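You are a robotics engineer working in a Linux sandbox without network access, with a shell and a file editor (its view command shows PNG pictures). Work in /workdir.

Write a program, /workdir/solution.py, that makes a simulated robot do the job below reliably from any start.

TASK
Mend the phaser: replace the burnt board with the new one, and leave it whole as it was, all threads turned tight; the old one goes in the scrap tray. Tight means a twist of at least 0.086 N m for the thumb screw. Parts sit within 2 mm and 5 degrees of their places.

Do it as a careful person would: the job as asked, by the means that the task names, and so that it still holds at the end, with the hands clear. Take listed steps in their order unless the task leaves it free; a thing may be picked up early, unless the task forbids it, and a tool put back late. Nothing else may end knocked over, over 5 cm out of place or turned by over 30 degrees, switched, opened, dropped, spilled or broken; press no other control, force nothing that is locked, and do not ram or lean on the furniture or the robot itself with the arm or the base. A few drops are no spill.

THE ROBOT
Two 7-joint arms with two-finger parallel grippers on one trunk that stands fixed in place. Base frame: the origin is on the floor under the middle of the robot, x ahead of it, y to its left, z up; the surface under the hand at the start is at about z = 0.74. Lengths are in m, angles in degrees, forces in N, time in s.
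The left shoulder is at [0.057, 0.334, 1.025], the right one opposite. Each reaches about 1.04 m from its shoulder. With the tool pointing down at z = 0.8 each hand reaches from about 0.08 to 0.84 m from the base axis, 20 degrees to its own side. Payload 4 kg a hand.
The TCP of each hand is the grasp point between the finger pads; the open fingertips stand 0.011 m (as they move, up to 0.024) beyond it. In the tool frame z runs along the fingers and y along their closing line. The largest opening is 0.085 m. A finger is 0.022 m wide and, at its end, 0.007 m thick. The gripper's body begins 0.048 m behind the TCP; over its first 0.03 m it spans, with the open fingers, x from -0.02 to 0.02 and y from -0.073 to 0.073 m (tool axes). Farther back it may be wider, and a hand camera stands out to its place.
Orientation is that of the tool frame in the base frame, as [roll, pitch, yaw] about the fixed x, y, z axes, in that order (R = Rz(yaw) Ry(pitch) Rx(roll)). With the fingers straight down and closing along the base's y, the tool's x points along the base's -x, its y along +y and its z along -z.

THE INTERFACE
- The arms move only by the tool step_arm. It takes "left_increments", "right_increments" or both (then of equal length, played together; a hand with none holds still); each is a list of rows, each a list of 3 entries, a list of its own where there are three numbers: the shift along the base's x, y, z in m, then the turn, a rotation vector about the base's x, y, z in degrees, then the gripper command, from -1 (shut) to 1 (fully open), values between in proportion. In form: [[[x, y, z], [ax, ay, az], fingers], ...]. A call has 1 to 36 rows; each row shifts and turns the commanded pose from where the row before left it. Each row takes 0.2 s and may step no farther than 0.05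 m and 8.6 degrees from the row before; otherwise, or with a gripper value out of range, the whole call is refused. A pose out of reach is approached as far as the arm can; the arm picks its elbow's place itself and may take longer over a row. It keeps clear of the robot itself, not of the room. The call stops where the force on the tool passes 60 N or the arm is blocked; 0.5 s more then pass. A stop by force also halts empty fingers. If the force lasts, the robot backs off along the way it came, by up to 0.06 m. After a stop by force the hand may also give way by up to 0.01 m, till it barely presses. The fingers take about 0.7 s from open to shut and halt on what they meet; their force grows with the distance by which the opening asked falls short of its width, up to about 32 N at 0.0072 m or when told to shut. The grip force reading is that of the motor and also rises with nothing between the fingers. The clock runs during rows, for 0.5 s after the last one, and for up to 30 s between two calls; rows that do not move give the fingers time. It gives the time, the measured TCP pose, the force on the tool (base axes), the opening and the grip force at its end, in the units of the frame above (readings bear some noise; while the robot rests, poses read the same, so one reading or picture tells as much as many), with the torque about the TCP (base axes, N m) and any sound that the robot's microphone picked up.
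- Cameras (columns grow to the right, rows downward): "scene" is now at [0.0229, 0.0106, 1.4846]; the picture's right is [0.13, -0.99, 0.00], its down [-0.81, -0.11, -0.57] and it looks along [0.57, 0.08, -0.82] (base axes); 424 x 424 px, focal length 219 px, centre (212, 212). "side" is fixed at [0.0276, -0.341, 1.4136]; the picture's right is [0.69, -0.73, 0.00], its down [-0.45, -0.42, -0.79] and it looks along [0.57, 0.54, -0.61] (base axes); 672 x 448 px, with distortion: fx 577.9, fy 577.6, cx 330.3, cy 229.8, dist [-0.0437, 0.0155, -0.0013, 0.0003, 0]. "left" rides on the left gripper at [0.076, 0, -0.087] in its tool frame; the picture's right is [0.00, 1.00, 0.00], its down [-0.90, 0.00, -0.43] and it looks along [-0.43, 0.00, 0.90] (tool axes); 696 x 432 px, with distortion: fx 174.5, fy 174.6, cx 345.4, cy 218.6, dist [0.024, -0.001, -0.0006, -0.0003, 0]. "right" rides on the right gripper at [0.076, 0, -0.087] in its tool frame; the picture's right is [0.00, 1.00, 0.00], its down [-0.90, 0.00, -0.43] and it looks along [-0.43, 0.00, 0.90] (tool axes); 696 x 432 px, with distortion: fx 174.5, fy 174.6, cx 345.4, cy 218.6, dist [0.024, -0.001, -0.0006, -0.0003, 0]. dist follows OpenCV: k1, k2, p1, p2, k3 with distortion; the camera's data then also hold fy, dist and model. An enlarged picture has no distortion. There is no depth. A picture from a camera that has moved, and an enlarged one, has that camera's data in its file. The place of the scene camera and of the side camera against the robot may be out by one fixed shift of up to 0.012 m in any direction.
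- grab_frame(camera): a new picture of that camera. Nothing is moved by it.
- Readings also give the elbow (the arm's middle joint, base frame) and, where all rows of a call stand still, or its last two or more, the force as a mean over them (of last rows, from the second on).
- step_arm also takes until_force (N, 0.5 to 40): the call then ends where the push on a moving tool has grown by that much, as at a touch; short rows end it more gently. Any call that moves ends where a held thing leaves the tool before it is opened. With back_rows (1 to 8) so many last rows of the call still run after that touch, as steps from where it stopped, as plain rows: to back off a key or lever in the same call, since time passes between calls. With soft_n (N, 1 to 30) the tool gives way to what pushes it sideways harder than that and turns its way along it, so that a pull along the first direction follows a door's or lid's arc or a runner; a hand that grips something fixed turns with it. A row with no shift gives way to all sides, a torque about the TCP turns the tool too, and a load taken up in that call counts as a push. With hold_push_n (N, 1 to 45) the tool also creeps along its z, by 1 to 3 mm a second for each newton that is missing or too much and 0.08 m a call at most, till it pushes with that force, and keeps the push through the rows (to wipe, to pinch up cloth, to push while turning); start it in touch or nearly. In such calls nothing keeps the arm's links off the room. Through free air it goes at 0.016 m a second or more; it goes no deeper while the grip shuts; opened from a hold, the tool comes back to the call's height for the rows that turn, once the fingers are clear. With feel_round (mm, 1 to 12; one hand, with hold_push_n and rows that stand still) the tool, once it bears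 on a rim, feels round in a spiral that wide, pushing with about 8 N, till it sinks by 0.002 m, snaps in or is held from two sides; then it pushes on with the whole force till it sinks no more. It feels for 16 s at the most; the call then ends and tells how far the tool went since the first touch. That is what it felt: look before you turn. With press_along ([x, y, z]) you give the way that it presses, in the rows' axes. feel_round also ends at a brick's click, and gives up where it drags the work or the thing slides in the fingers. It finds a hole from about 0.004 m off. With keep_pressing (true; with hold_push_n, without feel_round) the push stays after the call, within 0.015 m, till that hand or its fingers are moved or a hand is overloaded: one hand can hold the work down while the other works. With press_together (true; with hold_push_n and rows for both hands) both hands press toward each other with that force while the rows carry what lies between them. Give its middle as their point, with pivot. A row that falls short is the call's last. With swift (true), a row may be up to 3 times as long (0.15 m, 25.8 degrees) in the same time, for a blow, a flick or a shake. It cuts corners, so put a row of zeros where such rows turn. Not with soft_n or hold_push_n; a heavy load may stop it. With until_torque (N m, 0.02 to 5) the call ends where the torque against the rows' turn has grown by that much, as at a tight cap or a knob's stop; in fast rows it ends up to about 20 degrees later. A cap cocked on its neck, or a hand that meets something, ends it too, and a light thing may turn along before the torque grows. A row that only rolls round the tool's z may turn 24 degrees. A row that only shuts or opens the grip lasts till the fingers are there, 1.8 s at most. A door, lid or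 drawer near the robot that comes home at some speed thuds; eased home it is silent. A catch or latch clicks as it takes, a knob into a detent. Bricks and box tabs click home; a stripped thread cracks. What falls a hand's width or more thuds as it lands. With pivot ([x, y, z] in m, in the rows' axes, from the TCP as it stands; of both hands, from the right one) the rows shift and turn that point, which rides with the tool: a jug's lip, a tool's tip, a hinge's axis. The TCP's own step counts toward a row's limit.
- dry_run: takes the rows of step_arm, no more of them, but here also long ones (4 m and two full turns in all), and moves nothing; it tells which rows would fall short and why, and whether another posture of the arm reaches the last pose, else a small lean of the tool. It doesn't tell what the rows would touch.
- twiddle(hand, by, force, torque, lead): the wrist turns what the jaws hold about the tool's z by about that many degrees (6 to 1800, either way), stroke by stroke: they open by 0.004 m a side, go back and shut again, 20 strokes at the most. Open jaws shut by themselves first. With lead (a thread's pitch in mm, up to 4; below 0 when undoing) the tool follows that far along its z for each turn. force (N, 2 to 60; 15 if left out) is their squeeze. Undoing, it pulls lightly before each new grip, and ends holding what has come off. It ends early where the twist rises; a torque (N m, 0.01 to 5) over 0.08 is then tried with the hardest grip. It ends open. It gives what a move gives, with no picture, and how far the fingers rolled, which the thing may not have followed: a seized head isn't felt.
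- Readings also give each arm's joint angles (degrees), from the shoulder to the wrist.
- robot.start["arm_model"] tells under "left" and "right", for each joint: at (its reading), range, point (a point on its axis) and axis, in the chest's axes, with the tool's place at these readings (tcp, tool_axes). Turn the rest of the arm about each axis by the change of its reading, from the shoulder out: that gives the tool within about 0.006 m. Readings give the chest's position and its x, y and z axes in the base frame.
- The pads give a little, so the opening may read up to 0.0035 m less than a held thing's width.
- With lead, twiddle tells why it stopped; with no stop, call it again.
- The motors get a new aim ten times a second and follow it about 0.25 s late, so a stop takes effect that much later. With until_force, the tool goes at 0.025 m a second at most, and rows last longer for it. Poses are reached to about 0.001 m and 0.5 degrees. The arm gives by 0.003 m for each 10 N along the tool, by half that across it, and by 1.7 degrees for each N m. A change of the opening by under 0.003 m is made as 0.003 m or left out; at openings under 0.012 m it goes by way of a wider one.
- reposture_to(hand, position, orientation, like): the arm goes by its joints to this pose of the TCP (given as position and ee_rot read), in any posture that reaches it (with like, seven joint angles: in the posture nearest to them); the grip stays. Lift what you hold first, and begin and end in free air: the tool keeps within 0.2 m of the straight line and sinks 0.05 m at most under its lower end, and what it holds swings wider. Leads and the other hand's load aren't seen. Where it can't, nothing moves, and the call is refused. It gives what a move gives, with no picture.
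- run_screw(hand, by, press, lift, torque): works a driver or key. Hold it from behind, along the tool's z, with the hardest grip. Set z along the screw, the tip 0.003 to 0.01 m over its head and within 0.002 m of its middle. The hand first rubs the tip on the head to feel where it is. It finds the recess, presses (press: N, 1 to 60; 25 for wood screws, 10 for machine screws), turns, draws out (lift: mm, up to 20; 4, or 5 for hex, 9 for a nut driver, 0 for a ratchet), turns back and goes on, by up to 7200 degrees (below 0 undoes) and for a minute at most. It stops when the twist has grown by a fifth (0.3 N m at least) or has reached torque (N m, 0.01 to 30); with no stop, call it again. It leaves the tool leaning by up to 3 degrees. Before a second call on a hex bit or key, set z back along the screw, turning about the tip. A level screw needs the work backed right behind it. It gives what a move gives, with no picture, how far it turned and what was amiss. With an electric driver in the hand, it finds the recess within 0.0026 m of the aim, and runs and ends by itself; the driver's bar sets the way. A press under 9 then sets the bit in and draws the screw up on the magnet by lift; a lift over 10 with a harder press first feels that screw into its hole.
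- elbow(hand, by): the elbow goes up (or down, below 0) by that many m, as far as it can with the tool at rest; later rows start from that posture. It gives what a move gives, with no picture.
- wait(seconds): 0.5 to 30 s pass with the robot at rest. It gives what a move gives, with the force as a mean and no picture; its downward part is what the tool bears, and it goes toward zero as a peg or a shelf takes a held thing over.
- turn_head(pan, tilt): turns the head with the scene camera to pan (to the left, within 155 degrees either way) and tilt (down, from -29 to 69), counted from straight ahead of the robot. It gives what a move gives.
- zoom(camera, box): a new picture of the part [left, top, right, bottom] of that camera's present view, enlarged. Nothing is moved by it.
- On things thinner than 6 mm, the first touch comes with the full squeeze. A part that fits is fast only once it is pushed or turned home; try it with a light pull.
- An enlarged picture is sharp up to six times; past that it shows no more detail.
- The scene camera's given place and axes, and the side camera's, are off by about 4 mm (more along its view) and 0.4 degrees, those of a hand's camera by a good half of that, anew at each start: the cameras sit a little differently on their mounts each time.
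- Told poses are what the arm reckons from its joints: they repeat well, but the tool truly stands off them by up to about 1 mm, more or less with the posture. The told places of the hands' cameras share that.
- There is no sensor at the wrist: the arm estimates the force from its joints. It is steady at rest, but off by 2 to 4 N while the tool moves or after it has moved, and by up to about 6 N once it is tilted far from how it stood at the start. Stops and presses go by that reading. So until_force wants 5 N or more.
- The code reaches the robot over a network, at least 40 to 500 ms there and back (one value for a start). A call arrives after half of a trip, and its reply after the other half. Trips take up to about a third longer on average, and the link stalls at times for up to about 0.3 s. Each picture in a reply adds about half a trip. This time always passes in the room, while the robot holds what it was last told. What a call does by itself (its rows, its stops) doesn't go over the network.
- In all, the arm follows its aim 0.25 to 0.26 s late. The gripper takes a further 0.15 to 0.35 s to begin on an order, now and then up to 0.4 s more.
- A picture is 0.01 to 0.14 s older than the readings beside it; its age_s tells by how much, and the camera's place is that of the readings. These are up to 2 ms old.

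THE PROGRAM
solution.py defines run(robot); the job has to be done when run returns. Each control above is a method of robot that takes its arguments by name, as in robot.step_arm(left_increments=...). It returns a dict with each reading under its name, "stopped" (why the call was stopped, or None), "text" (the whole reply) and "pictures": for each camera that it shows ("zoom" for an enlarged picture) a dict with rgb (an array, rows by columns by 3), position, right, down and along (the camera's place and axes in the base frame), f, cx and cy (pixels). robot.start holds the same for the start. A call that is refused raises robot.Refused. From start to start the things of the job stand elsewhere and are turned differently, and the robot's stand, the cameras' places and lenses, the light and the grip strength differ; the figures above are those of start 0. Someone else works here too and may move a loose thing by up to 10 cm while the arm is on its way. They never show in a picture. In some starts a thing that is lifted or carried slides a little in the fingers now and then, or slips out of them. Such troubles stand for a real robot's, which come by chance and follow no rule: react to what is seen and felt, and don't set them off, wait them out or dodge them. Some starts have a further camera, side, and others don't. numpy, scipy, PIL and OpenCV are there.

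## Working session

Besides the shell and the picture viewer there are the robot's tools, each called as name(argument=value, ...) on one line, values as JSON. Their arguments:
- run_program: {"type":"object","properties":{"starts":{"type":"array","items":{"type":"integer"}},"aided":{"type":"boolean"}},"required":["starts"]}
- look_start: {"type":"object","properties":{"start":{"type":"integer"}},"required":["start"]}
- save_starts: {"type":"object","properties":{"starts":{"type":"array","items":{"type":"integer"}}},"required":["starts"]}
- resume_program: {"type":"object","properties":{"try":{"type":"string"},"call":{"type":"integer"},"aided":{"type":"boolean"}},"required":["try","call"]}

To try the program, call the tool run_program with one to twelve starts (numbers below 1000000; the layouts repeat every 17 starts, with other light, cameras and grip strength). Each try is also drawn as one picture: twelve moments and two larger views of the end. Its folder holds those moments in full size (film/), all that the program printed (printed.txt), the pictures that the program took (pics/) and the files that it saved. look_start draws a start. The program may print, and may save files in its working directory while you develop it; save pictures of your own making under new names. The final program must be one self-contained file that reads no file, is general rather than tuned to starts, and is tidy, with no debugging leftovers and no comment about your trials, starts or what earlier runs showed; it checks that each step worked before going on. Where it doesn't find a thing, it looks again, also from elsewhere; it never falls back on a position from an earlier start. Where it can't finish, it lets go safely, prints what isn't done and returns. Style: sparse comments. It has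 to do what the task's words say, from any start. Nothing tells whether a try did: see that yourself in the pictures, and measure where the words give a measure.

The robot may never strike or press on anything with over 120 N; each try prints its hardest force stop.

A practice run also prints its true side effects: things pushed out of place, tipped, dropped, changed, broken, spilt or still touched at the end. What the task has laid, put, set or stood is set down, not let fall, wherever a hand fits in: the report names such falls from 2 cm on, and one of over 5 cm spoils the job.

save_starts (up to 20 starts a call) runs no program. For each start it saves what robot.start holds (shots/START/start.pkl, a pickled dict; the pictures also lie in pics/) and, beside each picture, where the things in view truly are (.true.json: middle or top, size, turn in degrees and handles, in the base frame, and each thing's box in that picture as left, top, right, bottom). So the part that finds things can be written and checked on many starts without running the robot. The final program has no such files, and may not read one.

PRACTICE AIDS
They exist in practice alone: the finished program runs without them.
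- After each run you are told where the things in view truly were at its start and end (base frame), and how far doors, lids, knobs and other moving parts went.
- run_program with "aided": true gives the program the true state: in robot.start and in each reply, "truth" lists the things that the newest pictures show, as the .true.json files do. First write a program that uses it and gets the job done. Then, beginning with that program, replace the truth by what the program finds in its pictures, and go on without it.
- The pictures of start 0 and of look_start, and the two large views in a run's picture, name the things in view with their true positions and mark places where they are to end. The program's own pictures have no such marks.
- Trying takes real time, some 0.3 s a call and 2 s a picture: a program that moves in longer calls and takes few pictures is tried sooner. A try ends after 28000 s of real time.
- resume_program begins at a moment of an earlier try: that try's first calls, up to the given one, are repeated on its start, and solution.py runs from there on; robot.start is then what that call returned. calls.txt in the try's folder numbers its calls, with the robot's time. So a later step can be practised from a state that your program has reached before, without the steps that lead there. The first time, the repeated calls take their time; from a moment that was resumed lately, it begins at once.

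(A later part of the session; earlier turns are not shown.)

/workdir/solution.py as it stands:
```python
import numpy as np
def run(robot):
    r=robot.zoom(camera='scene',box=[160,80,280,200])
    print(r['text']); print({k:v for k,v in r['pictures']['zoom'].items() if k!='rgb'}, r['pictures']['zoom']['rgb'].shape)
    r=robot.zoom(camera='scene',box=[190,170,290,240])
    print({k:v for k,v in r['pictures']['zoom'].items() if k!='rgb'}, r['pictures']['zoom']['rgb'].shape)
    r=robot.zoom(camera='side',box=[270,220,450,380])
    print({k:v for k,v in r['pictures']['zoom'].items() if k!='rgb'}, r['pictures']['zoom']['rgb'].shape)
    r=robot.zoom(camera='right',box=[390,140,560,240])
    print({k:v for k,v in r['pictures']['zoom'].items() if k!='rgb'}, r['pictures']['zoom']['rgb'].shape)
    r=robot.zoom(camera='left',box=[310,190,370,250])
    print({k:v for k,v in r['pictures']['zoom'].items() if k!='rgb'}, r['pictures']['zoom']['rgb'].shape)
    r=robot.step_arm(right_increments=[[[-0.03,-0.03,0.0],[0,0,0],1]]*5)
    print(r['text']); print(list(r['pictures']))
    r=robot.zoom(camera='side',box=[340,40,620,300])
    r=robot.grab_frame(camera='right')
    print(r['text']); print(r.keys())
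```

View /workdir/m.png

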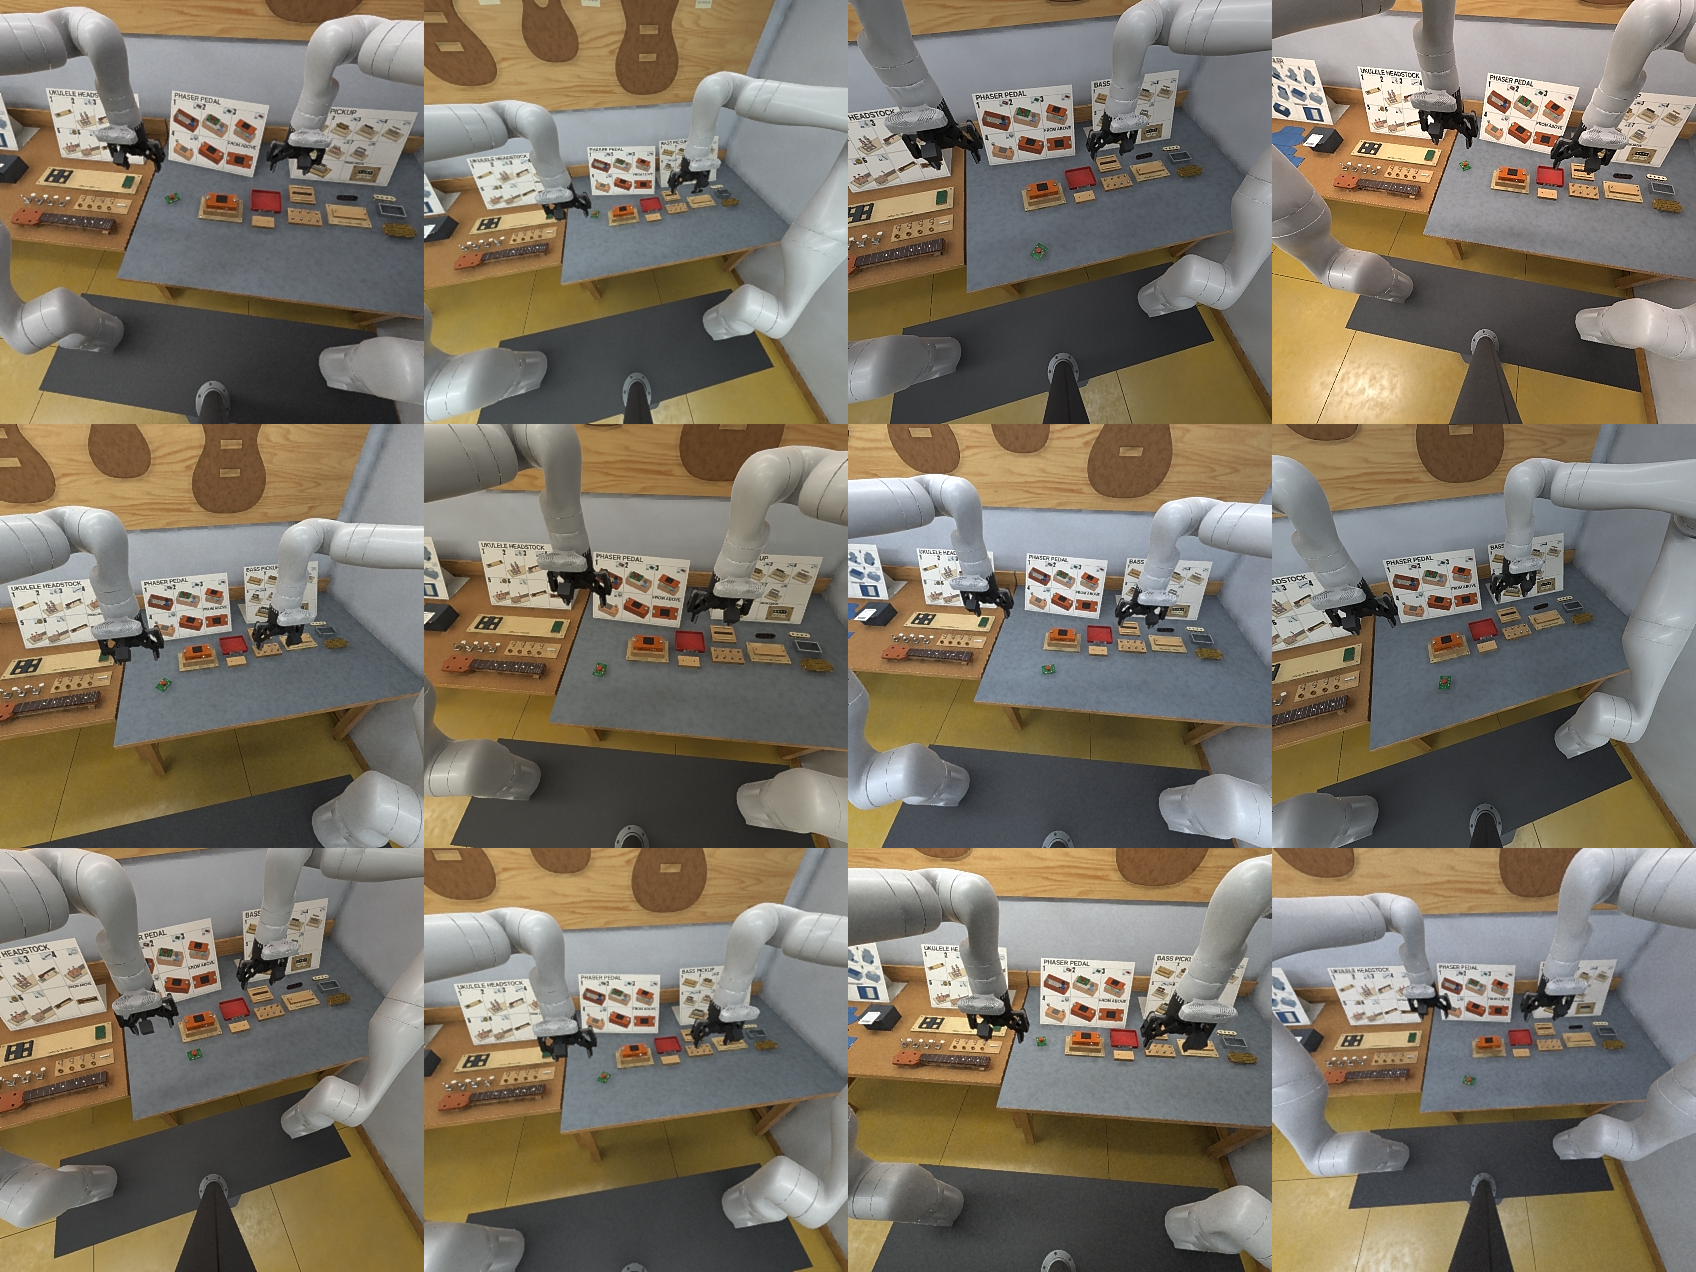

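run_program(starts=[0], aided=true)

```text
start 0: the program ran to its end; ended at 3 s after 8 calls; force stops 0; side effects: none; picture: runs/002_start0/film.png
truly, at the start (base frame, m): back plate middle [0.55, 0.04, 0.813], turned -90.0 degrees; new board middle [0.582, 0.253, 0.752], turned 123.0 degrees; thumb screw middle [0.55, 0.093, 0.813], turned -90.0 degrees; thumb screw middle [0.55, -0.012, 0.813], turned -90.0 degrees; scrap top [0.612, -0.143, 0.744], turned -90.0 degrees; screw block middle [0.505, -0.13, 0.749], turned -90.0 degrees; pole piece middle [0.532, -0.246, 0.759], turned -90.0 degrees; pole piece middle [0.568, -0.246, 0.759], turned -90.0 degrees; pole piece middle [0.532, -0.278, 0.759], turned -90.0 degrees; scrap tray middle [0.612, -0.143, 0.751], turned -90.0 degrees; pole piece middle [0.568, -0.278, 0.759], turned -90.0 degrees; pole piece middle [0.532, -0.31, 0.759], turned -90.0 degrees; phaser pedal middle [0.55, 0.04, 0.783], turned -90.0 degrees; pole piece middle [0.568, -0.31, 0.759], turned -90.0 degrees; pole block middle [0.55, -0.294, 0.748], turned -90.0 degrees; pole piece middle [0.532, -0.342, 0.759], turned -90.0 degrees
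truly, at the end (base frame, m): back plate middle [0.55, 0.04, 0.813], turned -90.0 degrees; new board middle [0.582, 0.253, 0.752], turned 123.0 degrees; thumb screw middle [0.55, 0.093, 0.813], turned -90.0 degrees; thumb screw middle [0.55, -0.012, 0.813], turned -90.0 degrees; scrap top [0.612, -0.143, 0.744], turned -90.0 degrees; pole piece middle [0.532, -0.31, 0.759], turned -90.0 degrees; pole piece middle [0.532, -0.278, 0.759], turned -90.0 degrees; pole piece middle [0.532, -0.342, 0.759], turned -90.0 degrees; pole piece middle [0.532, -0.246, 0.759], turned -90.0 degrees; pole block middle [0.55, -0.294, 0.748], turned -90.0 degrees; pole piece middle [0.568, -0.31, 0.759], turned -90.0 degrees; pole piece middle [0.568, -0.278, 0.759], turned -90.0 degrees; pole piece middle [0.568, -0.342, 0.759], turned -90.0 degrees; pole piece middle [0.568, -0.246, 0.759], turned -90.0 degrees; bone top nut middle [0.515, 0.451, 0.753], turned 0.0 degrees; phaser pedal middle [0.55, 0.04, 0.783], turned -90.0 degrees
3.53 times; it has an f, cx and cy of its own
{'position': array([0.023 , 0.0105, 1.4846]), 'right': array([ 0.1322, -0.9912,  0.    ]), 'down': array([-0.8124, -0.1083, -0.573 ]), 'along': array([ 0.568 ,  0.0757, -0.8195]), 'f': 773.4, 'cx': 183.7, 'cy': 466.4, 'age_s': 0.037} (424, 424, 3)
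{'position': array([0.023 , 0.0106, 1.4846]), 'right': array([ 0.1321, -0.9912,  0.    ]), 'down': array([-0.8124, -0.1083, -0.573 ]), 'along': array([ 0.568 ,  0.0757, -0.8195]), 'f': 928.1, 'cx': 93.3, 'cy': 241.7, 'age_s': 0.029} (424, 424, 3)
{'position': array([ 0.0276, -0.341 ,  1.4136]), 'right': array([ 0.6872, -0.7265,  0.    ]), 'down': array([-0.4451, -0.421 , -0.7904]), 'along': array([ 0.5742,  0.5431, -0.6126]), 'f': 1607.9, 'cx': 252.7, 'cy': 27.3, 'age_s': 0.034} (448, 672, 3)
{'position': array([ 0.4452, -0.1543,  1.1123]), 'right': array([-0.0013,  1.    , -0.0016]), 'down': array([0.902 , 0.0018, 0.4317]), 'along': array([ 4.317e-01, -9.000e-04, -9.020e-01]), 'f': 741.5, 'cx': -188.4, 'cy': 337.4, 'age_s': 0.036} (434, 696, 3)
{'position': array([0.3948, 0.2711, 1.1222]), 'right': array([-8.0e-04,  1.0e+00, -1.4e-03]), 'down': array([0.9021, 0.0014, 0.4317]), 'along': array([ 0.4317, -0.001 , -0.9021]), 'f': 1264.9, 'cx': 387.0, 'cy': 206.9, 'age_s': 0.019} (434, 696, 3)
clock: 2.5
left_position: [0.4701, 0.2723, 1.035]
left_ee_rot: [180.0, 0.0, -179.9]
left_wrist_force: [1.4, -1.4, -0.2]
left_moment: [0.12, 0.12, -0.04]
left_width: 0.0853
left_grasp_force: 0.1
left_joint angles: [-37.7, 33.8, -76.1, 88.9, 32.9, 83.2, 139.9]
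left_elbow: [0.2349, 0.4782, 1.378]
right_position: [0.3701, -0.3045, 1.0248]
right_ee_rot: [179.9, 0.2, -179.9]
right_wrist_force: [-2.2, 0.6, -0.6]
right_moment: [0.0, -0.23, -0.14]
right_width: 0.0853
right_grasp_force: 0.1
right_joint angles: [-31.8, 4.0, -38.2, 107.5, 2.5, 69.1, 172.9]
right_elbow: [0.0779, -0.3489, 1.445]
right joints allow a turn about the tool's z of: [350.0, 0.0]
chest position: [0.0, -0.0002, 1.0249]
chest axes: [[1.0, -0.0001, 0.0], [0.0001, 1.0, 0.0], [0.0, 0.0, 1.0]]
head pan, tilt: [7.6, 55.0]
[]
taken
dict_keys(['stopped', 'text', 'taken', 'truth', 'pictures'])
```

```bash
cd /workdir; ls -R runs/002_start0; cat runs/002_start0/calls.txt
```

```text
runs/002_start0:
calls.txt
film
film.png
pics
printed.txt
solution.py

runs/002_start0/film:
00_0s.png
01_0s.png
02_0s.png
03_0s.png
04_0s.png
05_0s.png
06_3s.png
07_3s.png
08_3s.png
09_3s.png
10_3s.png
11_3s.png

runs/002_start0/pics:
000_left.json
000_left.png
000_right.json
000_right.png
000_scene.json
000_scene.png
000_side.json
000_side.png
001_zoom.json
001_zoom.png
002_zoom.json
002_zoom.png
003_zoom.json
003_zoom.png
004_zoom.json
004_zoom.png
005_zoom.json
005_zoom.png
007_zoom.json
007_zoom.png
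008_right.json
008_right.png
1 0.1 s zoom
2 0.3 s zoom
3 0.4 s zoom
4 0.6 s zoom
5 0.8 s zoom
6 2.5 s step_arm
7 2.6 s zoom
8 2.8 s grab_frame
```

View /workdir/runs/002_start0/pics/007_zoom.png

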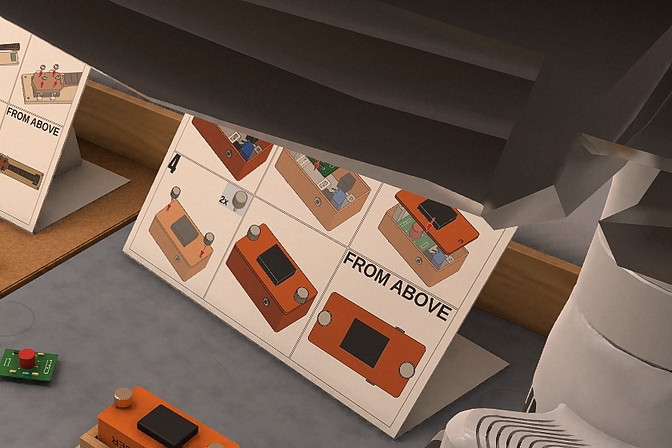

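View /workdir/runs/002_start0/pics/003_zoom.png

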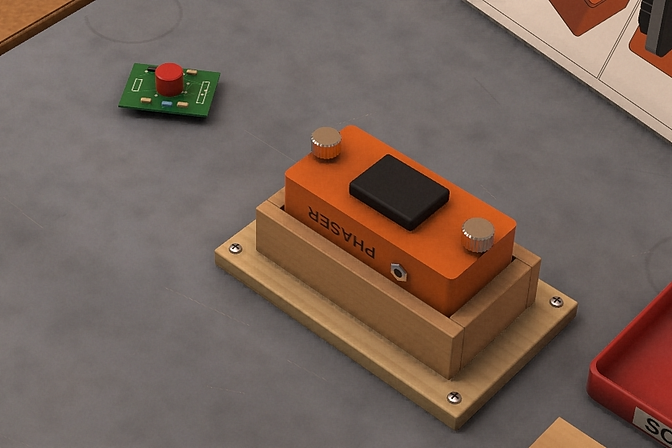

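View /workdir/runs/002_start0/pics/004_zoom.png

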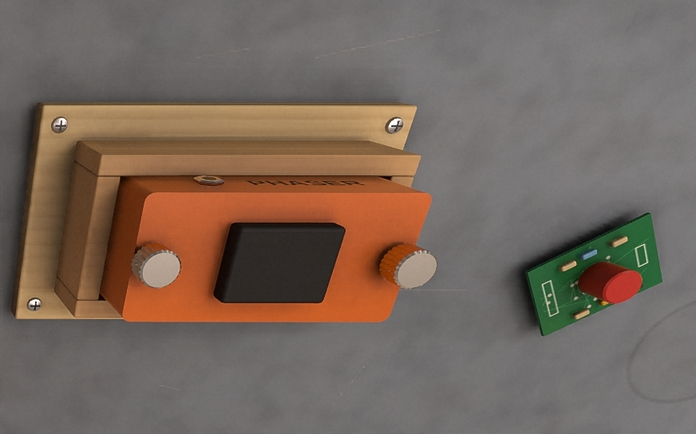

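View /workdir/runs/002_start0/pics/005_zoom.png

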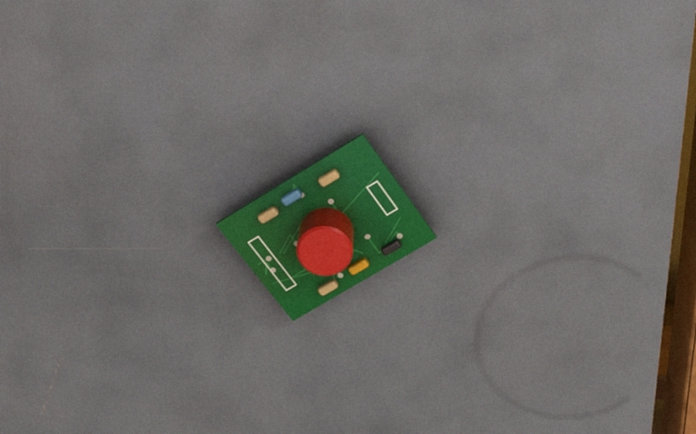

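View /workdir/runs/002_start0/film.png

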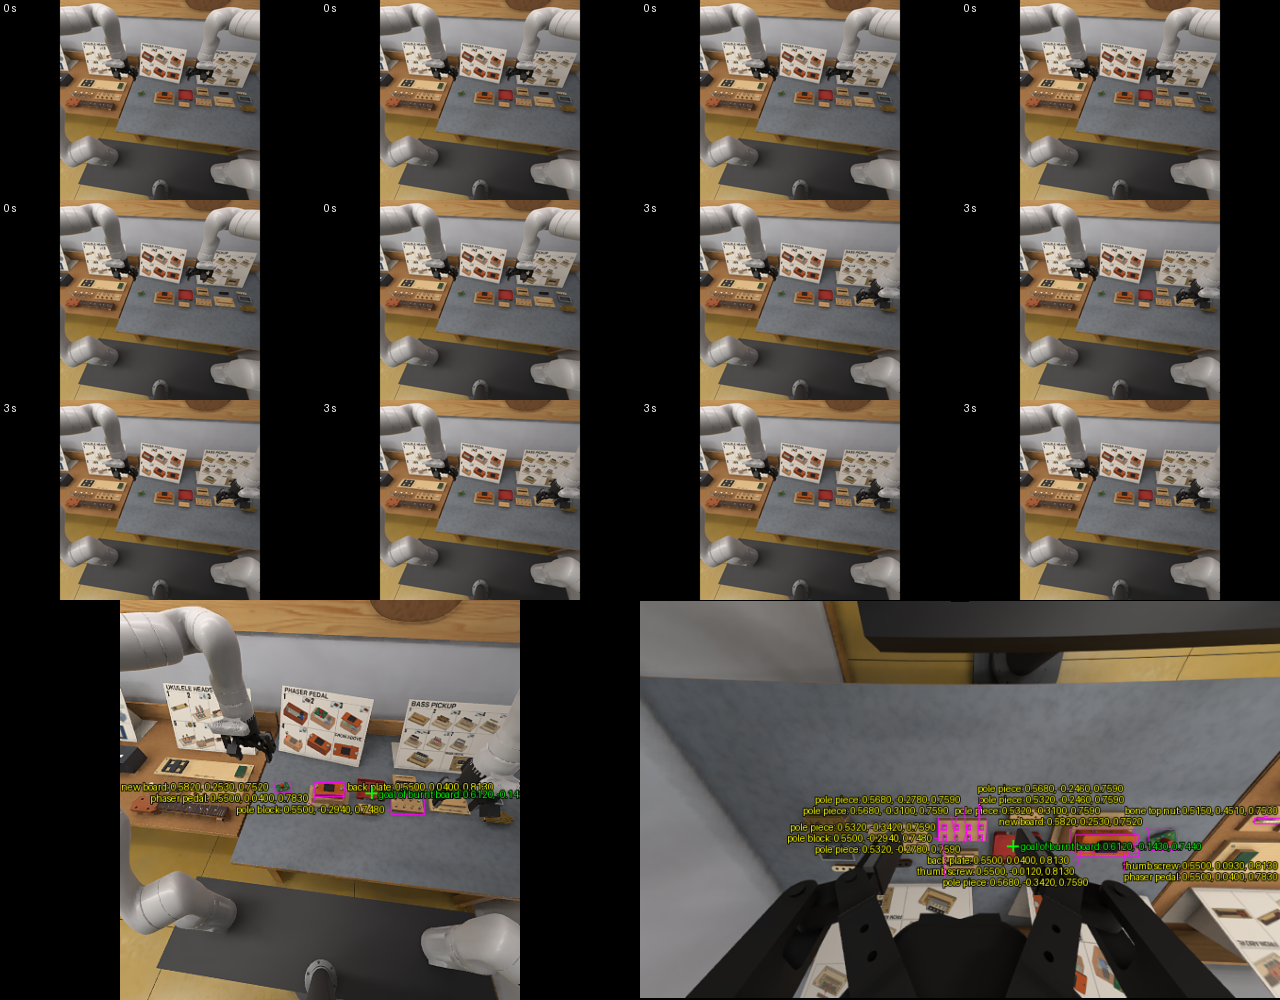

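```bash
mkdir -p /workdir/dev; cd /workdir; cat > dev/lib.py <<'E'
import numpy as np, cv2, json, pickle
from scipy.spatial.transform import Rotation as Rot

def down(yaw=0.0, pitch=0.0):
    return Rot.from_euler('z', yaw, degrees=True) * Rot.from_euler('y', pitch, degrees=True) * Rot.from_euler('xyz', [180, 0, 180], degrees=True)

class Arm:
    def __init__(s, robot, side, grip=1.0):
        s.r, s.side, s.g = robot, side, grip
        st = robot.start
        if side + '_position' not in st:
            st = robot.wait(seconds=0.5)
        s.up(st)
    def up(s, r):
        s.last = r
        s.p = np.array(r[s.side + '_position']); s.R = Rot.from_euler('xyz', r[s.side + '_ee_rot'], degrees=True)
        s.F = np.array(r[s.side + '_wrist_force']); s.w = r[s.side + '_width']
        return r
    def show(s, tag=''):
        r = s.last; k = s.side
        print(tag, 't', r['clock'], 'p', r[k+'_position'], 'rot', r[k+'_ee_rot'], 'F', r[k+'_wrist_force'], 'M', r[k+'_moment'], 'w', r[k+'_width'], 'gf', r[k+'_grasp_force'], 'J', r[k+'_joint angles'], 'stop', r['stopped'])
        std = ('clock', 'left_', 'right_', 'chest', 'head pan', 'right joints', 'left joints')
        for l in r['text'].split('\n'):
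            if not l.startswith(std): print('     |', l)
    def rows(s, rows, **kw):
        return s.up(s.r.step_arm(**{s.side + '_increments': rows}, **kw))
    def move(s, p=None, R=None, g=None, step=0.03, rstep=8.0, hold=0, **kw):
        if g is not None: s.g = g
        d = np.zeros(3) if p is None else np.array(p) - s.p
        w = np.zeros(3) if R is None else (R * s.R.inv()).as_rotvec(degrees=True)
        n = max(1, int(np.ceil(max(np.linalg.norm(d) / step, np.linalg.norm(w) / rstep))))
        rows = [[(d / n).tolist(), (w / n).tolist(), s.g]] * n + [[[0, 0, 0], [0, 0, 0], s.g]] * hold
        for i in range(0, len(rows), 36):
            r = s.rows(rows[i:i + 36], **kw)
            if r['stopped']: break
        return r
    def rel(s, d, **kw):
        if 'g' in kw: s.g = kw.pop('g')
        d = np.array(d, float); step = kw.pop('step', 0.03); hold = kw.pop('hold', 0)
        n = max(1, int(np.ceil(np.linalg.norm(d) / step)))
        return s.rows([[(d / n).tolist(), [0, 0, 0], s.g]] * n + [[[0, 0, 0], [0, 0, 0], s.g]] * hold, **kw)
    def grip(s, g, n=1):
        s.g = g
        return s.rows([[[0, 0, 0], [0, 0, 0], g]] * n)
    def width(s, w, n=1):
        return s.grip(float(np.clip(w / 0.085 * 2 - 1, -1, 1)), n)

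def G(w): return float(np.clip(w / 0.085 * 2 - 1, -1, 1))

def proj(c, P):
    P = np.atleast_2d(P) - np.array(c['position'])
    x, y, z = P @ np.array(c['right']), P @ np.array(c['down']), P @ np.array(c['along'])
    x, y = x / z, y / z
    if 'dist' in c:
        k1, k2, p1, p2, k3 = c['dist']; r2 = x * x + y * y
        m = 1 + k1 * r2 + k2 * r2 ** 2 + k3 * r2 ** 3
        x, y = x * m + 2 * p1 * x * y + p2 * (r2 + 2 * x * x), y * m + p1 * (r2 + 2 * y * y) + 2 * p2 * x * y
    return np.stack([c['cx'] + c['f'] * x, c['cy'] + c.get('fy', c['f']) * y], -1)

def zoom_at(robot, cam, P, half, base=None):
    c = base or robot.grab_frame(camera=cam)['pictures'][cam]
    u, v = proj(c, P)[0]
    d = (np.array(P) - c['position']) @ c['along']
    h = half * c['f'] / d
    H, W = c['rgb'].shape[:2]
    hw = h * W / H
    return robot.zoom(camera=cam, box=[int(max(0, u - hw)), int(max(0, v - h)), int(min(W, u + hw)), int(min(H, v + h))])

def truth(r, name):
    t = r.get('truth', [])
    if isinstance(t, dict): t = t['things']
    return [x for x in t if x['name'] == name]
def ptruth(r):
    t = r.get('truth', [])
    if isinstance(t, dict): t = t['things']
    for x in t:
        if any(k in x['name'] for k in ('board', 'plate', 'thumb', 'phaser')) and 'fitt' not in x['name']:
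            print('   T', {k: v for k, v in x.items() if k != 'box'})
E
cat > dev/mk.sh <<'E'
#!/bin/bash
cat /workdir/dev/lib.py - > /workdir/solution.py
E
chmod +x dev/mk.sh
dev/mk.sh <<'E'
def run(robot):
    print(robot.start['truth'])
    L=Arm(robot,'left'); R=Arm(robot,'right')
    L.move([0.62,0.04,1.0],down(0,-35)); L.show()
    c=robot.grab_frame(camera='left')['pictures']['left']
    robot.zoom(camera='left',box=[200,60,500,260])
    robot.zoom(camera='scene',box=[160,80,280,200])
    L.move([0.45,0.3,1.05],down(0,0)); L.show()
    R.move([0.45,-0.3,1.05],down(0,0)); R.show()
    robot.zoom(camera='scene',box=[165,85,235,140])
    robot.zoom(camera='scene',box=[200,90,270,150])
    robot.zoom(camera='side',box=[390,60,520,170])
E
```

```text
(no output)
```

run_program(starts=[0], aided=true)

```text
start 0: the program ran to its end; ended at 10 s after 9 calls; force stops 0; side effects: none; picture: runs/003_start0/film.png
truly, at the start (base frame, m): back plate middle [0.55, 0.04, 0.813], turned -90.0 degrees; new board middle [0.582, 0.253, 0.752], turned 123.0 degrees; thumb screw middle [0.55, 0.093, 0.813], turned -90.0 degrees; thumb screw middle [0.55, -0.012, 0.813], turned -90.0 degrees; scrap top [0.612, -0.143, 0.744], turned -90.0 degrees; screw block middle [0.505, -0.13, 0.749], turned -90.0 degrees; pole piece middle [0.532, -0.246, 0.759], turned -90.0 degrees; pole piece middle [0.568, -0.246, 0.759], turned -90.0 degrees; pole piece middle [0.532, -0.278, 0.759], turned -90.0 degrees; scrap tray middle [0.612, -0.143, 0.751], turned -90.0 degrees; pole piece middle [0.568, -0.278, 0.759], turned -90.0 degrees; pole piece middle [0.532, -0.31, 0.759], turned -90.0 degrees; phaser pedal middle [0.55, 0.04, 0.783], turned -90.0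 degrees; pole piece middle [0.568, -0.31, 0.759], turned -90.0 degrees; pole block middle [0.55, -0.294, 0.748], turned -90.0 degrees; pole piece middle [0.532, -0.342, 0.759], turned -90.0 degrees
truly, at the end (base frame, m): back plate middle [0.55, 0.04, 0.813], turned -90.0 degrees; new board middle [0.582, 0.253, 0.752], turned 123.0 degrees; thumb screw middle [0.55, 0.093, 0.813], turned -90.0 degrees; thumb screw middle [0.55, -0.012, 0.813], turned -90.0 degrees; scrap top [0.612, -0.143, 0.744], turned -90.0 degrees; pole piece middle [0.532, -0.31, 0.759], turned -90.0 degrees; pole piece middle [0.532, -0.278, 0.759], turned -90.0 degrees; pole piece middle [0.532, -0.342, 0.759], turned -90.0 degrees; pole piece middle [0.532, -0.246, 0.759], turned -90.0 degrees; pole piece middle [0.568, -0.31, 0.759], turned -90.0 degrees; pole piece middle [0.568, -0.278, 0.759], turned -90.0 degrees; pole piece middle [0.568, -0.342, 0.759], turned -90.0 degrees; pole piece middle [0.568, -0.246, 0.759], turned -90.0 degrees; pole block middle [0.55, -0.294, 0.748], turned -90.0 degrees; bone top nut middle [0.515, 0.451, 0.753], turned 0.0 degrees; maple spacer middle [0.636, -0.298, 0.754], turned -90.0 degrees
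tilt': 0, 'foot_top_z': [0.74, 0.764]}, {'name': 'thumb screw', 'centre': [0.55, 0.093, 0.813], 'size': [0.017, 0.017, 0.023], 'yaw': -90.0, 'tilt': 0, 'foot_top_z': [0.802, 0.825]}, {'name': 'thumb screw', 'centre': [0.55, -0.012, 0.813], 'size': [0.017, 0.017, 0.023], 'yaw': -90.0, 'tilt': 0, 'foot_top_z': [0.802, 0.825]}, {'name': 'scrap', 'top': [0.612, -0.143, 0.744], 'size': [0.119, 0.099], 'yaw': -90.0}, {'name': 'screw block', 'centre': [0.505, -0.13, 0.749], 'size': [0.084, 0.044, 0.018], 'yaw': -90.0, 'tilt': 0, 'foot_top_z': [0.74, 0.758]}, {'name': 'pole piece', 'centre': [0.532, -0.246, 0.759], 'size': [0.01, 0.01, 0.023], 'yaw': -90.0, 'tilt': 0, 'foot_top_z': [0.748, 0.771]}, {'name': 'pole piece', 'centre': [0.568, -0.246, 0.759], 'size': [0.01, 0.01, 0.023], 'yaw': -90.0, 'tilt': 0, 'foot_top_z': [0.748, 0.771]}, {'name': 'pole piece', 'centre': [0.532, -0.278, 0.759], 'size': [0.01, 0.01, 0.023], 'yaw': -90.0, 'tilt': 0, 'foot_top_z': [0.748, 0.771]}, {'name': 'scrap tray', 'centre': [0.612, -0.143, 0.751], 'size': [0.125, 0.105, 0.022], 'yaw': -90.0, 'tilt': 0, 'foot_top_z': [0.74, 0.762]}, {'name': 'pole piece', 'centre': [0.568, -0.278, 0.759], 'size': [0.01, 0.01, 0.023], 'yaw': -90.0, 'tilt': 0, 'foot_top_z': [0.748, 0.771]}, {'name': 'pole piece', 'centre': [0.532, -0.31, 0.759], 'size': [0.01, 0.01, 0.023], 'yaw': -90.0, 'tilt': 0, 'foot_top_z': [0.748, 0.771]}, {'name': 'phaser pedal', 'centre': [0.55, 0.04, 0.783], 'size': [0.118, 0.058, 0.049], 'yaw': -90.0, 'tilt': 0, 'foot_top_z': [0.759, 0.808]}, {'name': 'pole piece', 'centre': [0.568, -0.31, 0.759], 'size': [0.01, 0.01, 0.023], 'yaw': -90.0, 'tilt': 0, 'foot_top_z': [0.748, 0.771]}, {'name': 'pole block', 'centre': [0.55, -0.294, 0.748], 'size': [0.128, 0.068, 0.016], 'yaw': -90.0, 'tilt':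 0, 'foot_top_z': [0.74, 0.756]}, {'name': 'pole piece', 'centre': [0.532, -0.342, 0.759], 'size': [0.01, 0.01, 0.023], 'yaw': -90.0, 'tilt': 0, 'foot_top_z': [0.748, 0.771]}]
 t 3.4 p [0.6205, 0.0402, 0.9999] rot [179.8, 35.0, 179.7] F [0.3, -1.0, -0.5] M [0.03, 0.07, -0.11] w 0.0853 gf 0.0 J [6.2, 38.7, -53.1, 87.2, 69.0, 59.2, 99.8] stop None
 t 7.5 p [0.4497, 0.2993, 1.0502] rot [-179.9, 0.2, -179.8] F [1.1, -0.1, 0.7] M [-0.11, 0.2, -0.07] w 0.0853 gf 0.2 J [-45.8, 30.3, -79.2, 91.0, 29.9, 83.4, 144.4] stop None
 t 9.3 p [0.4499, -0.3002, 1.0499] rot [179.9, 0.2, -179.9] F [1.4, 1.0, -0.9] M [-0.17, 0.25, -0.04] w 0.0853 gf 0.1 J [-25.9, 15.4, -39.0, 91.5, 9.8, 76.4, 165.7] stop None
```

```bash
cd /workdir; ls runs/003_start0/pics
```

```text
000_left.json
000_left.png
000_right.json
000_right.png
000_scene.json
000_scene.png
000_side.json
000_side.png
002_left.json
002_left.png
003_zoom.json
003_zoom.png
004_zoom.json
004_zoom.png
008_zoom.json
008_zoom.png
009_zoom.json
009_zoom.png
010_zoom.json
010_zoom.png
```

View /workdir/runs/003_start0/pics/003_zoom.png

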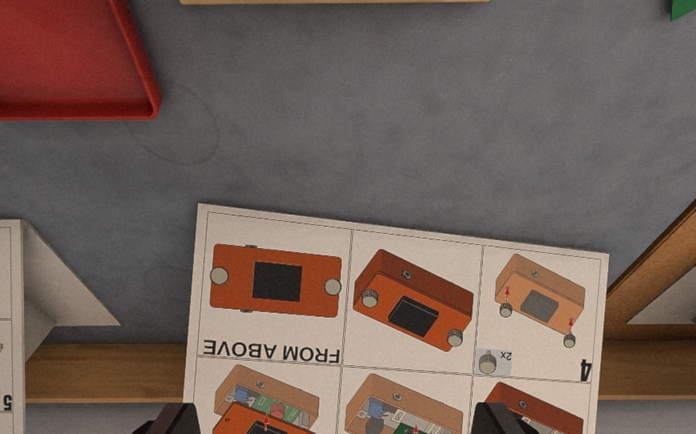

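View /workdir/runs/003_start0/pics/002_left.png

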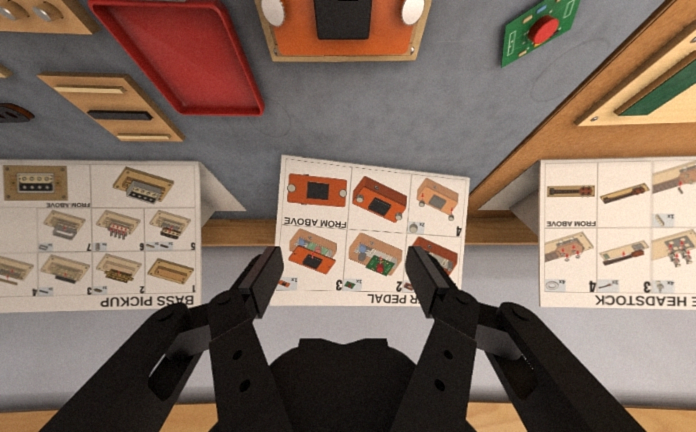

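View /workdir/runs/003_start0/pics/007_zoom.png

```text
The path /workdir/runs/003_start0/pics/007_zoom.png does not exist. Please provide a valid path.
```

View /workdir/runs/003_start0/pics/008_zoom.png

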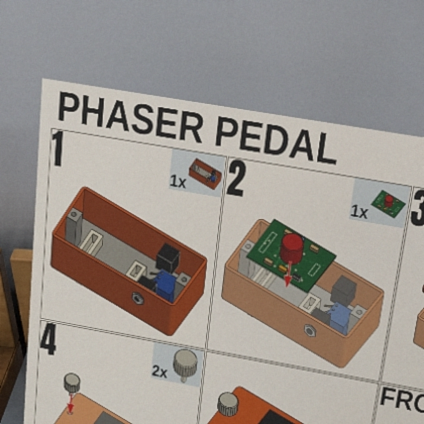

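View /workdir/runs/003_start0/pics/010_zoom.png

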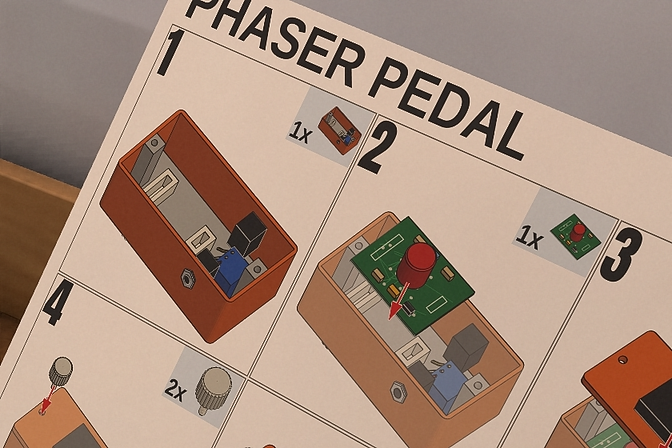

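```bash
cd /workdir; dev/mk.sh <<'E'
def run(robot):
    L=Arm(robot,'left'); R=Arm(robot,'right')
    L.move([0.42,0.35,1.05],down(0,0)); L.show()
    R.move([0.40,-0.05,0.80],down(0,0),g=-1); R.show()
    for w in (0.0,0.017,0.04):
        R.width(w); R.show('w')
        R.rel([0,0,-0.05],step=0.002,until_force=6); R.show('touch')
        R.up(robot.wait(seconds=0.5)); R.show('wait')
        R.move([0.40,-0.05,0.78]); R.show()
    R.move([0.40,-0.05,0.90],g=G(0.03)); R.show()
    R.move([0.55,-0.0125,0.90]); R.show()
    zoom_at(robot,'right',[0.55,0.02,0.815],0.06)
    R.move([0.55,-0.0125,0.838],step=0.015); R.show()
    zoom_at(robot,'right',[0.55,-0.0125,0.815],0.03)
    r=R.up(robot.twiddle(hand='right',by=-720,lead=-0.7)); R.show('tw'); print(r.keys()); 
    r=zoom_at(robot,'right',[0.55,-0.0125,0.815],0.03); ptruth(r)
    r=zoom_at(robot,'side',[0.55,-0.0125,0.815],0.08); ptruth(r)
E
```

```text
(no output)
```

run_program(starts=[0], aided=true)

```text
start 0: the program ran to its end; ended at 98 s after 26 calls; force stops 0; side effects: none; picture: runs/004_start0/film.png
truly, at the start (base frame, m): back plate middle [0.55, 0.04, 0.813], turned -90.0 degrees; new board middle [0.582, 0.253, 0.752], turned 123.0 degrees; thumb screw middle [0.55, 0.093, 0.813], turned -90.0 degrees; thumb screw middle [0.55, -0.012, 0.813], turned -90.0 degrees; scrap top [0.612, -0.143, 0.744], turned -90.0 degrees; screw block middle [0.505, -0.13, 0.749], turned -90.0 degrees; pole piece middle [0.532, -0.246, 0.759], turned -90.0 degrees; pole piece middle [0.568, -0.246, 0.759], turned -90.0 degrees; pole piece middle [0.532, -0.278, 0.759], turned -90.0 degrees; scrap tray middle [0.612, -0.143, 0.751], turned -90.0 degrees; pole piece middle [0.568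, -0.278, 0.759], turned -90.0 degrees; pole piece middle [0.532, -0.31, 0.759], turned -90.0 degrees; phaser pedal middle [0.55, 0.04, 0.783], turned -90.0 degrees; pole piece middle [0.568, -0.31, 0.759], turned -90.0 degrees; pole block middle [0.55, -0.294, 0.748], turned -90.0 degrees; pole piece middle [0.532, -0.342, 0.759], turned -90.0 degrees
truly, at the end (base frame, m): back plate middle [0.549, 0.04, 0.813], turned -90.0 degrees; new board middle [0.582, 0.253, 0.752], turned 123.0 degrees; thumb screw middle [0.549, 0.092, 0.813], turned -90.0 degrees; thumb screw middle [0.549, -0.013, 0.815], turned -91.0 degrees; scrap top [0.612, -0.143, 0.744], turned -90.0 degrees; phaser pedal middle [0.549, 0.04, 0.783], turned -90.0 degrees; screw block middle [0.505, -0.13, 0.749], turned -90.0 degrees; scrap tray middle [0.612, -0.143, 0.751], turned -90.0 degrees; pole piece middle [0.532, -0.246, 0.759], turned -90.0 degrees; pole piece middle [0.568, -0.246, 0.759], turned -90.0 degrees; pole piece middle [0.532, -0.278, 0.759], turned -90.0 degrees; pole piece middle [0.568, -0.278, 0.759], turned -90.0 degrees; pole block middle [0.55, -0.294, 0.748], turned -90.0 degrees; pole piece middle [0.532, -0.31, 0.759], turned -90.0 degrees; pole piece middle [0.568, -0.31, 0.759], turned -90.0 degrees; maple spacer middle [0.636, -0.298, 0.754], turned -90.0 degrees
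03, -0.0127, 0.8995] rot [180.0, -0.2, -180.0] F [-0.6, -1.3, -2.2] M [0.01, -0.08, -0.09] w 0.0299 gf 0.1 J [16.7, 48.9, -34.5, 66.9, 26.5, 71.9, 130.1] stop None
 t 29.3 p [0.5494, -0.0129, 0.8377] rot [-180.0, 0.0, -180.0] F [-0.1, 0.1, -1.8] M [-0.05, 0.03, 0.27] w 0.0299 gf 0.1 J [16.9, 52.6, -32.9, 71.6, 28.7, 63.9, 128.0] stop None
tw t 97.6 p [0.5492, -0.0123, 0.8395] rot [-179.8, 0.0, 179.9] F [-1.5, -0.5, -3.4] M [0.04, -0.21, -0.18] w 0.0256 gf 0.0 J [15.3, 53.6, -37.2, 71.3, 32.5, 65.5, 125.5] stop None
     | fingers rolled: -720.0
     | strokes: 5
dict_keys(['stopped', 'text', 'clock', 'left_position', 'left_ee_rot', 'left_wrist_force', 'left_mean force', 'left_moment', 'left_width', 'left_grasp_force', 'left_joint angles', 'left_elbow', 'right_position', 'right_ee_rot', 'right_wrist_force', 'right_mean force', 'right_moment', 'right_width', 'right_grasp_force', 'right_joint angles', 'right_elbow', 'chest position', 'chest axes', 'head pan, tilt', 'fingers rolled', 'strokes', 'truth', 'pictures'])
   T {'name': 'back plate', 'centre': [0.549, 0.04, 0.813], 'size': [0.118, 0.058, 0.016], 'yaw': -90.0, 'tilt': 0, 'foot_top_z': [0.805, 0.821]}
   T {'name': 'new board', 'centre': [0.582, 0.253, 0.752], 'size': [0.058, 0.044, 0.024], 'yaw': 123.0, 'tilt': 0, 'foot_top_z': [0.74, 0.764]}
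   T {'name': 'thumb screw', 'centre': [0.549, 0.092, 0.813], 'size': [0.017, 0.017, 0.023], 'yaw': -90.0, 'tilt': 0, 'foot_top_z': [0.802, 0.825]}
   T {'name': 'thumb screw', 'centre': [0.549, -0.013, 0.815], 'size': [0.017, 0.017, 0.023], 'yaw': -91.0, 'tilt': 0, 'foot_top_z': [0.803, 0.826]}
   T {'name': 'phaser pedal', 'centre': [0.549, 0.04, 0.783], 'size': [0.118, 0.058, 0.049], 'yaw': -90.0, 'tilt': 0, 'foot_top_z': [0.759, 0.808]}
   T {'name': 'back plate', 'centre': [0.549, 0.04, 0.813], 'size': [0.118, 0.058, 0.016], 'yaw': -90.0, 'tilt': 0, 'foot_top_z': [0.805, 0.821]}
   T {'name': 'new board', 'centre': [0.582, 0.253, 0.752], 'size': [0.058, 0.044, 0.024], 'yaw': 123.0, 'tilt': 0, 'foot_top_z': [0.74, 0.764]}
   T {'name': 'thumb screw', 'centre': [0.549, 0.092, 0.813], 'size': [0.017, 0.017, 0.023], 'yaw': -90.0, 'tilt': 0, 'foot_top_z': [0.802, 0.825]}
   T {'name': 'thumb screw', 'centre': [0.549, -0.013, 0.815], 'size': [0.017, 0.017, 0.023], 'yaw': -91.0, 'tilt': 0, 'foot_top_z': [0.803, 0.826]}
   T {'name': 'phaser pedal', 'centre': [0.549, 0.04, 0.783], 'size': [0.118, 0.058, 0.049], 'yaw': -90.0, 'tilt': 0, 'foot_top_z': [0.759, 0.808]}
```

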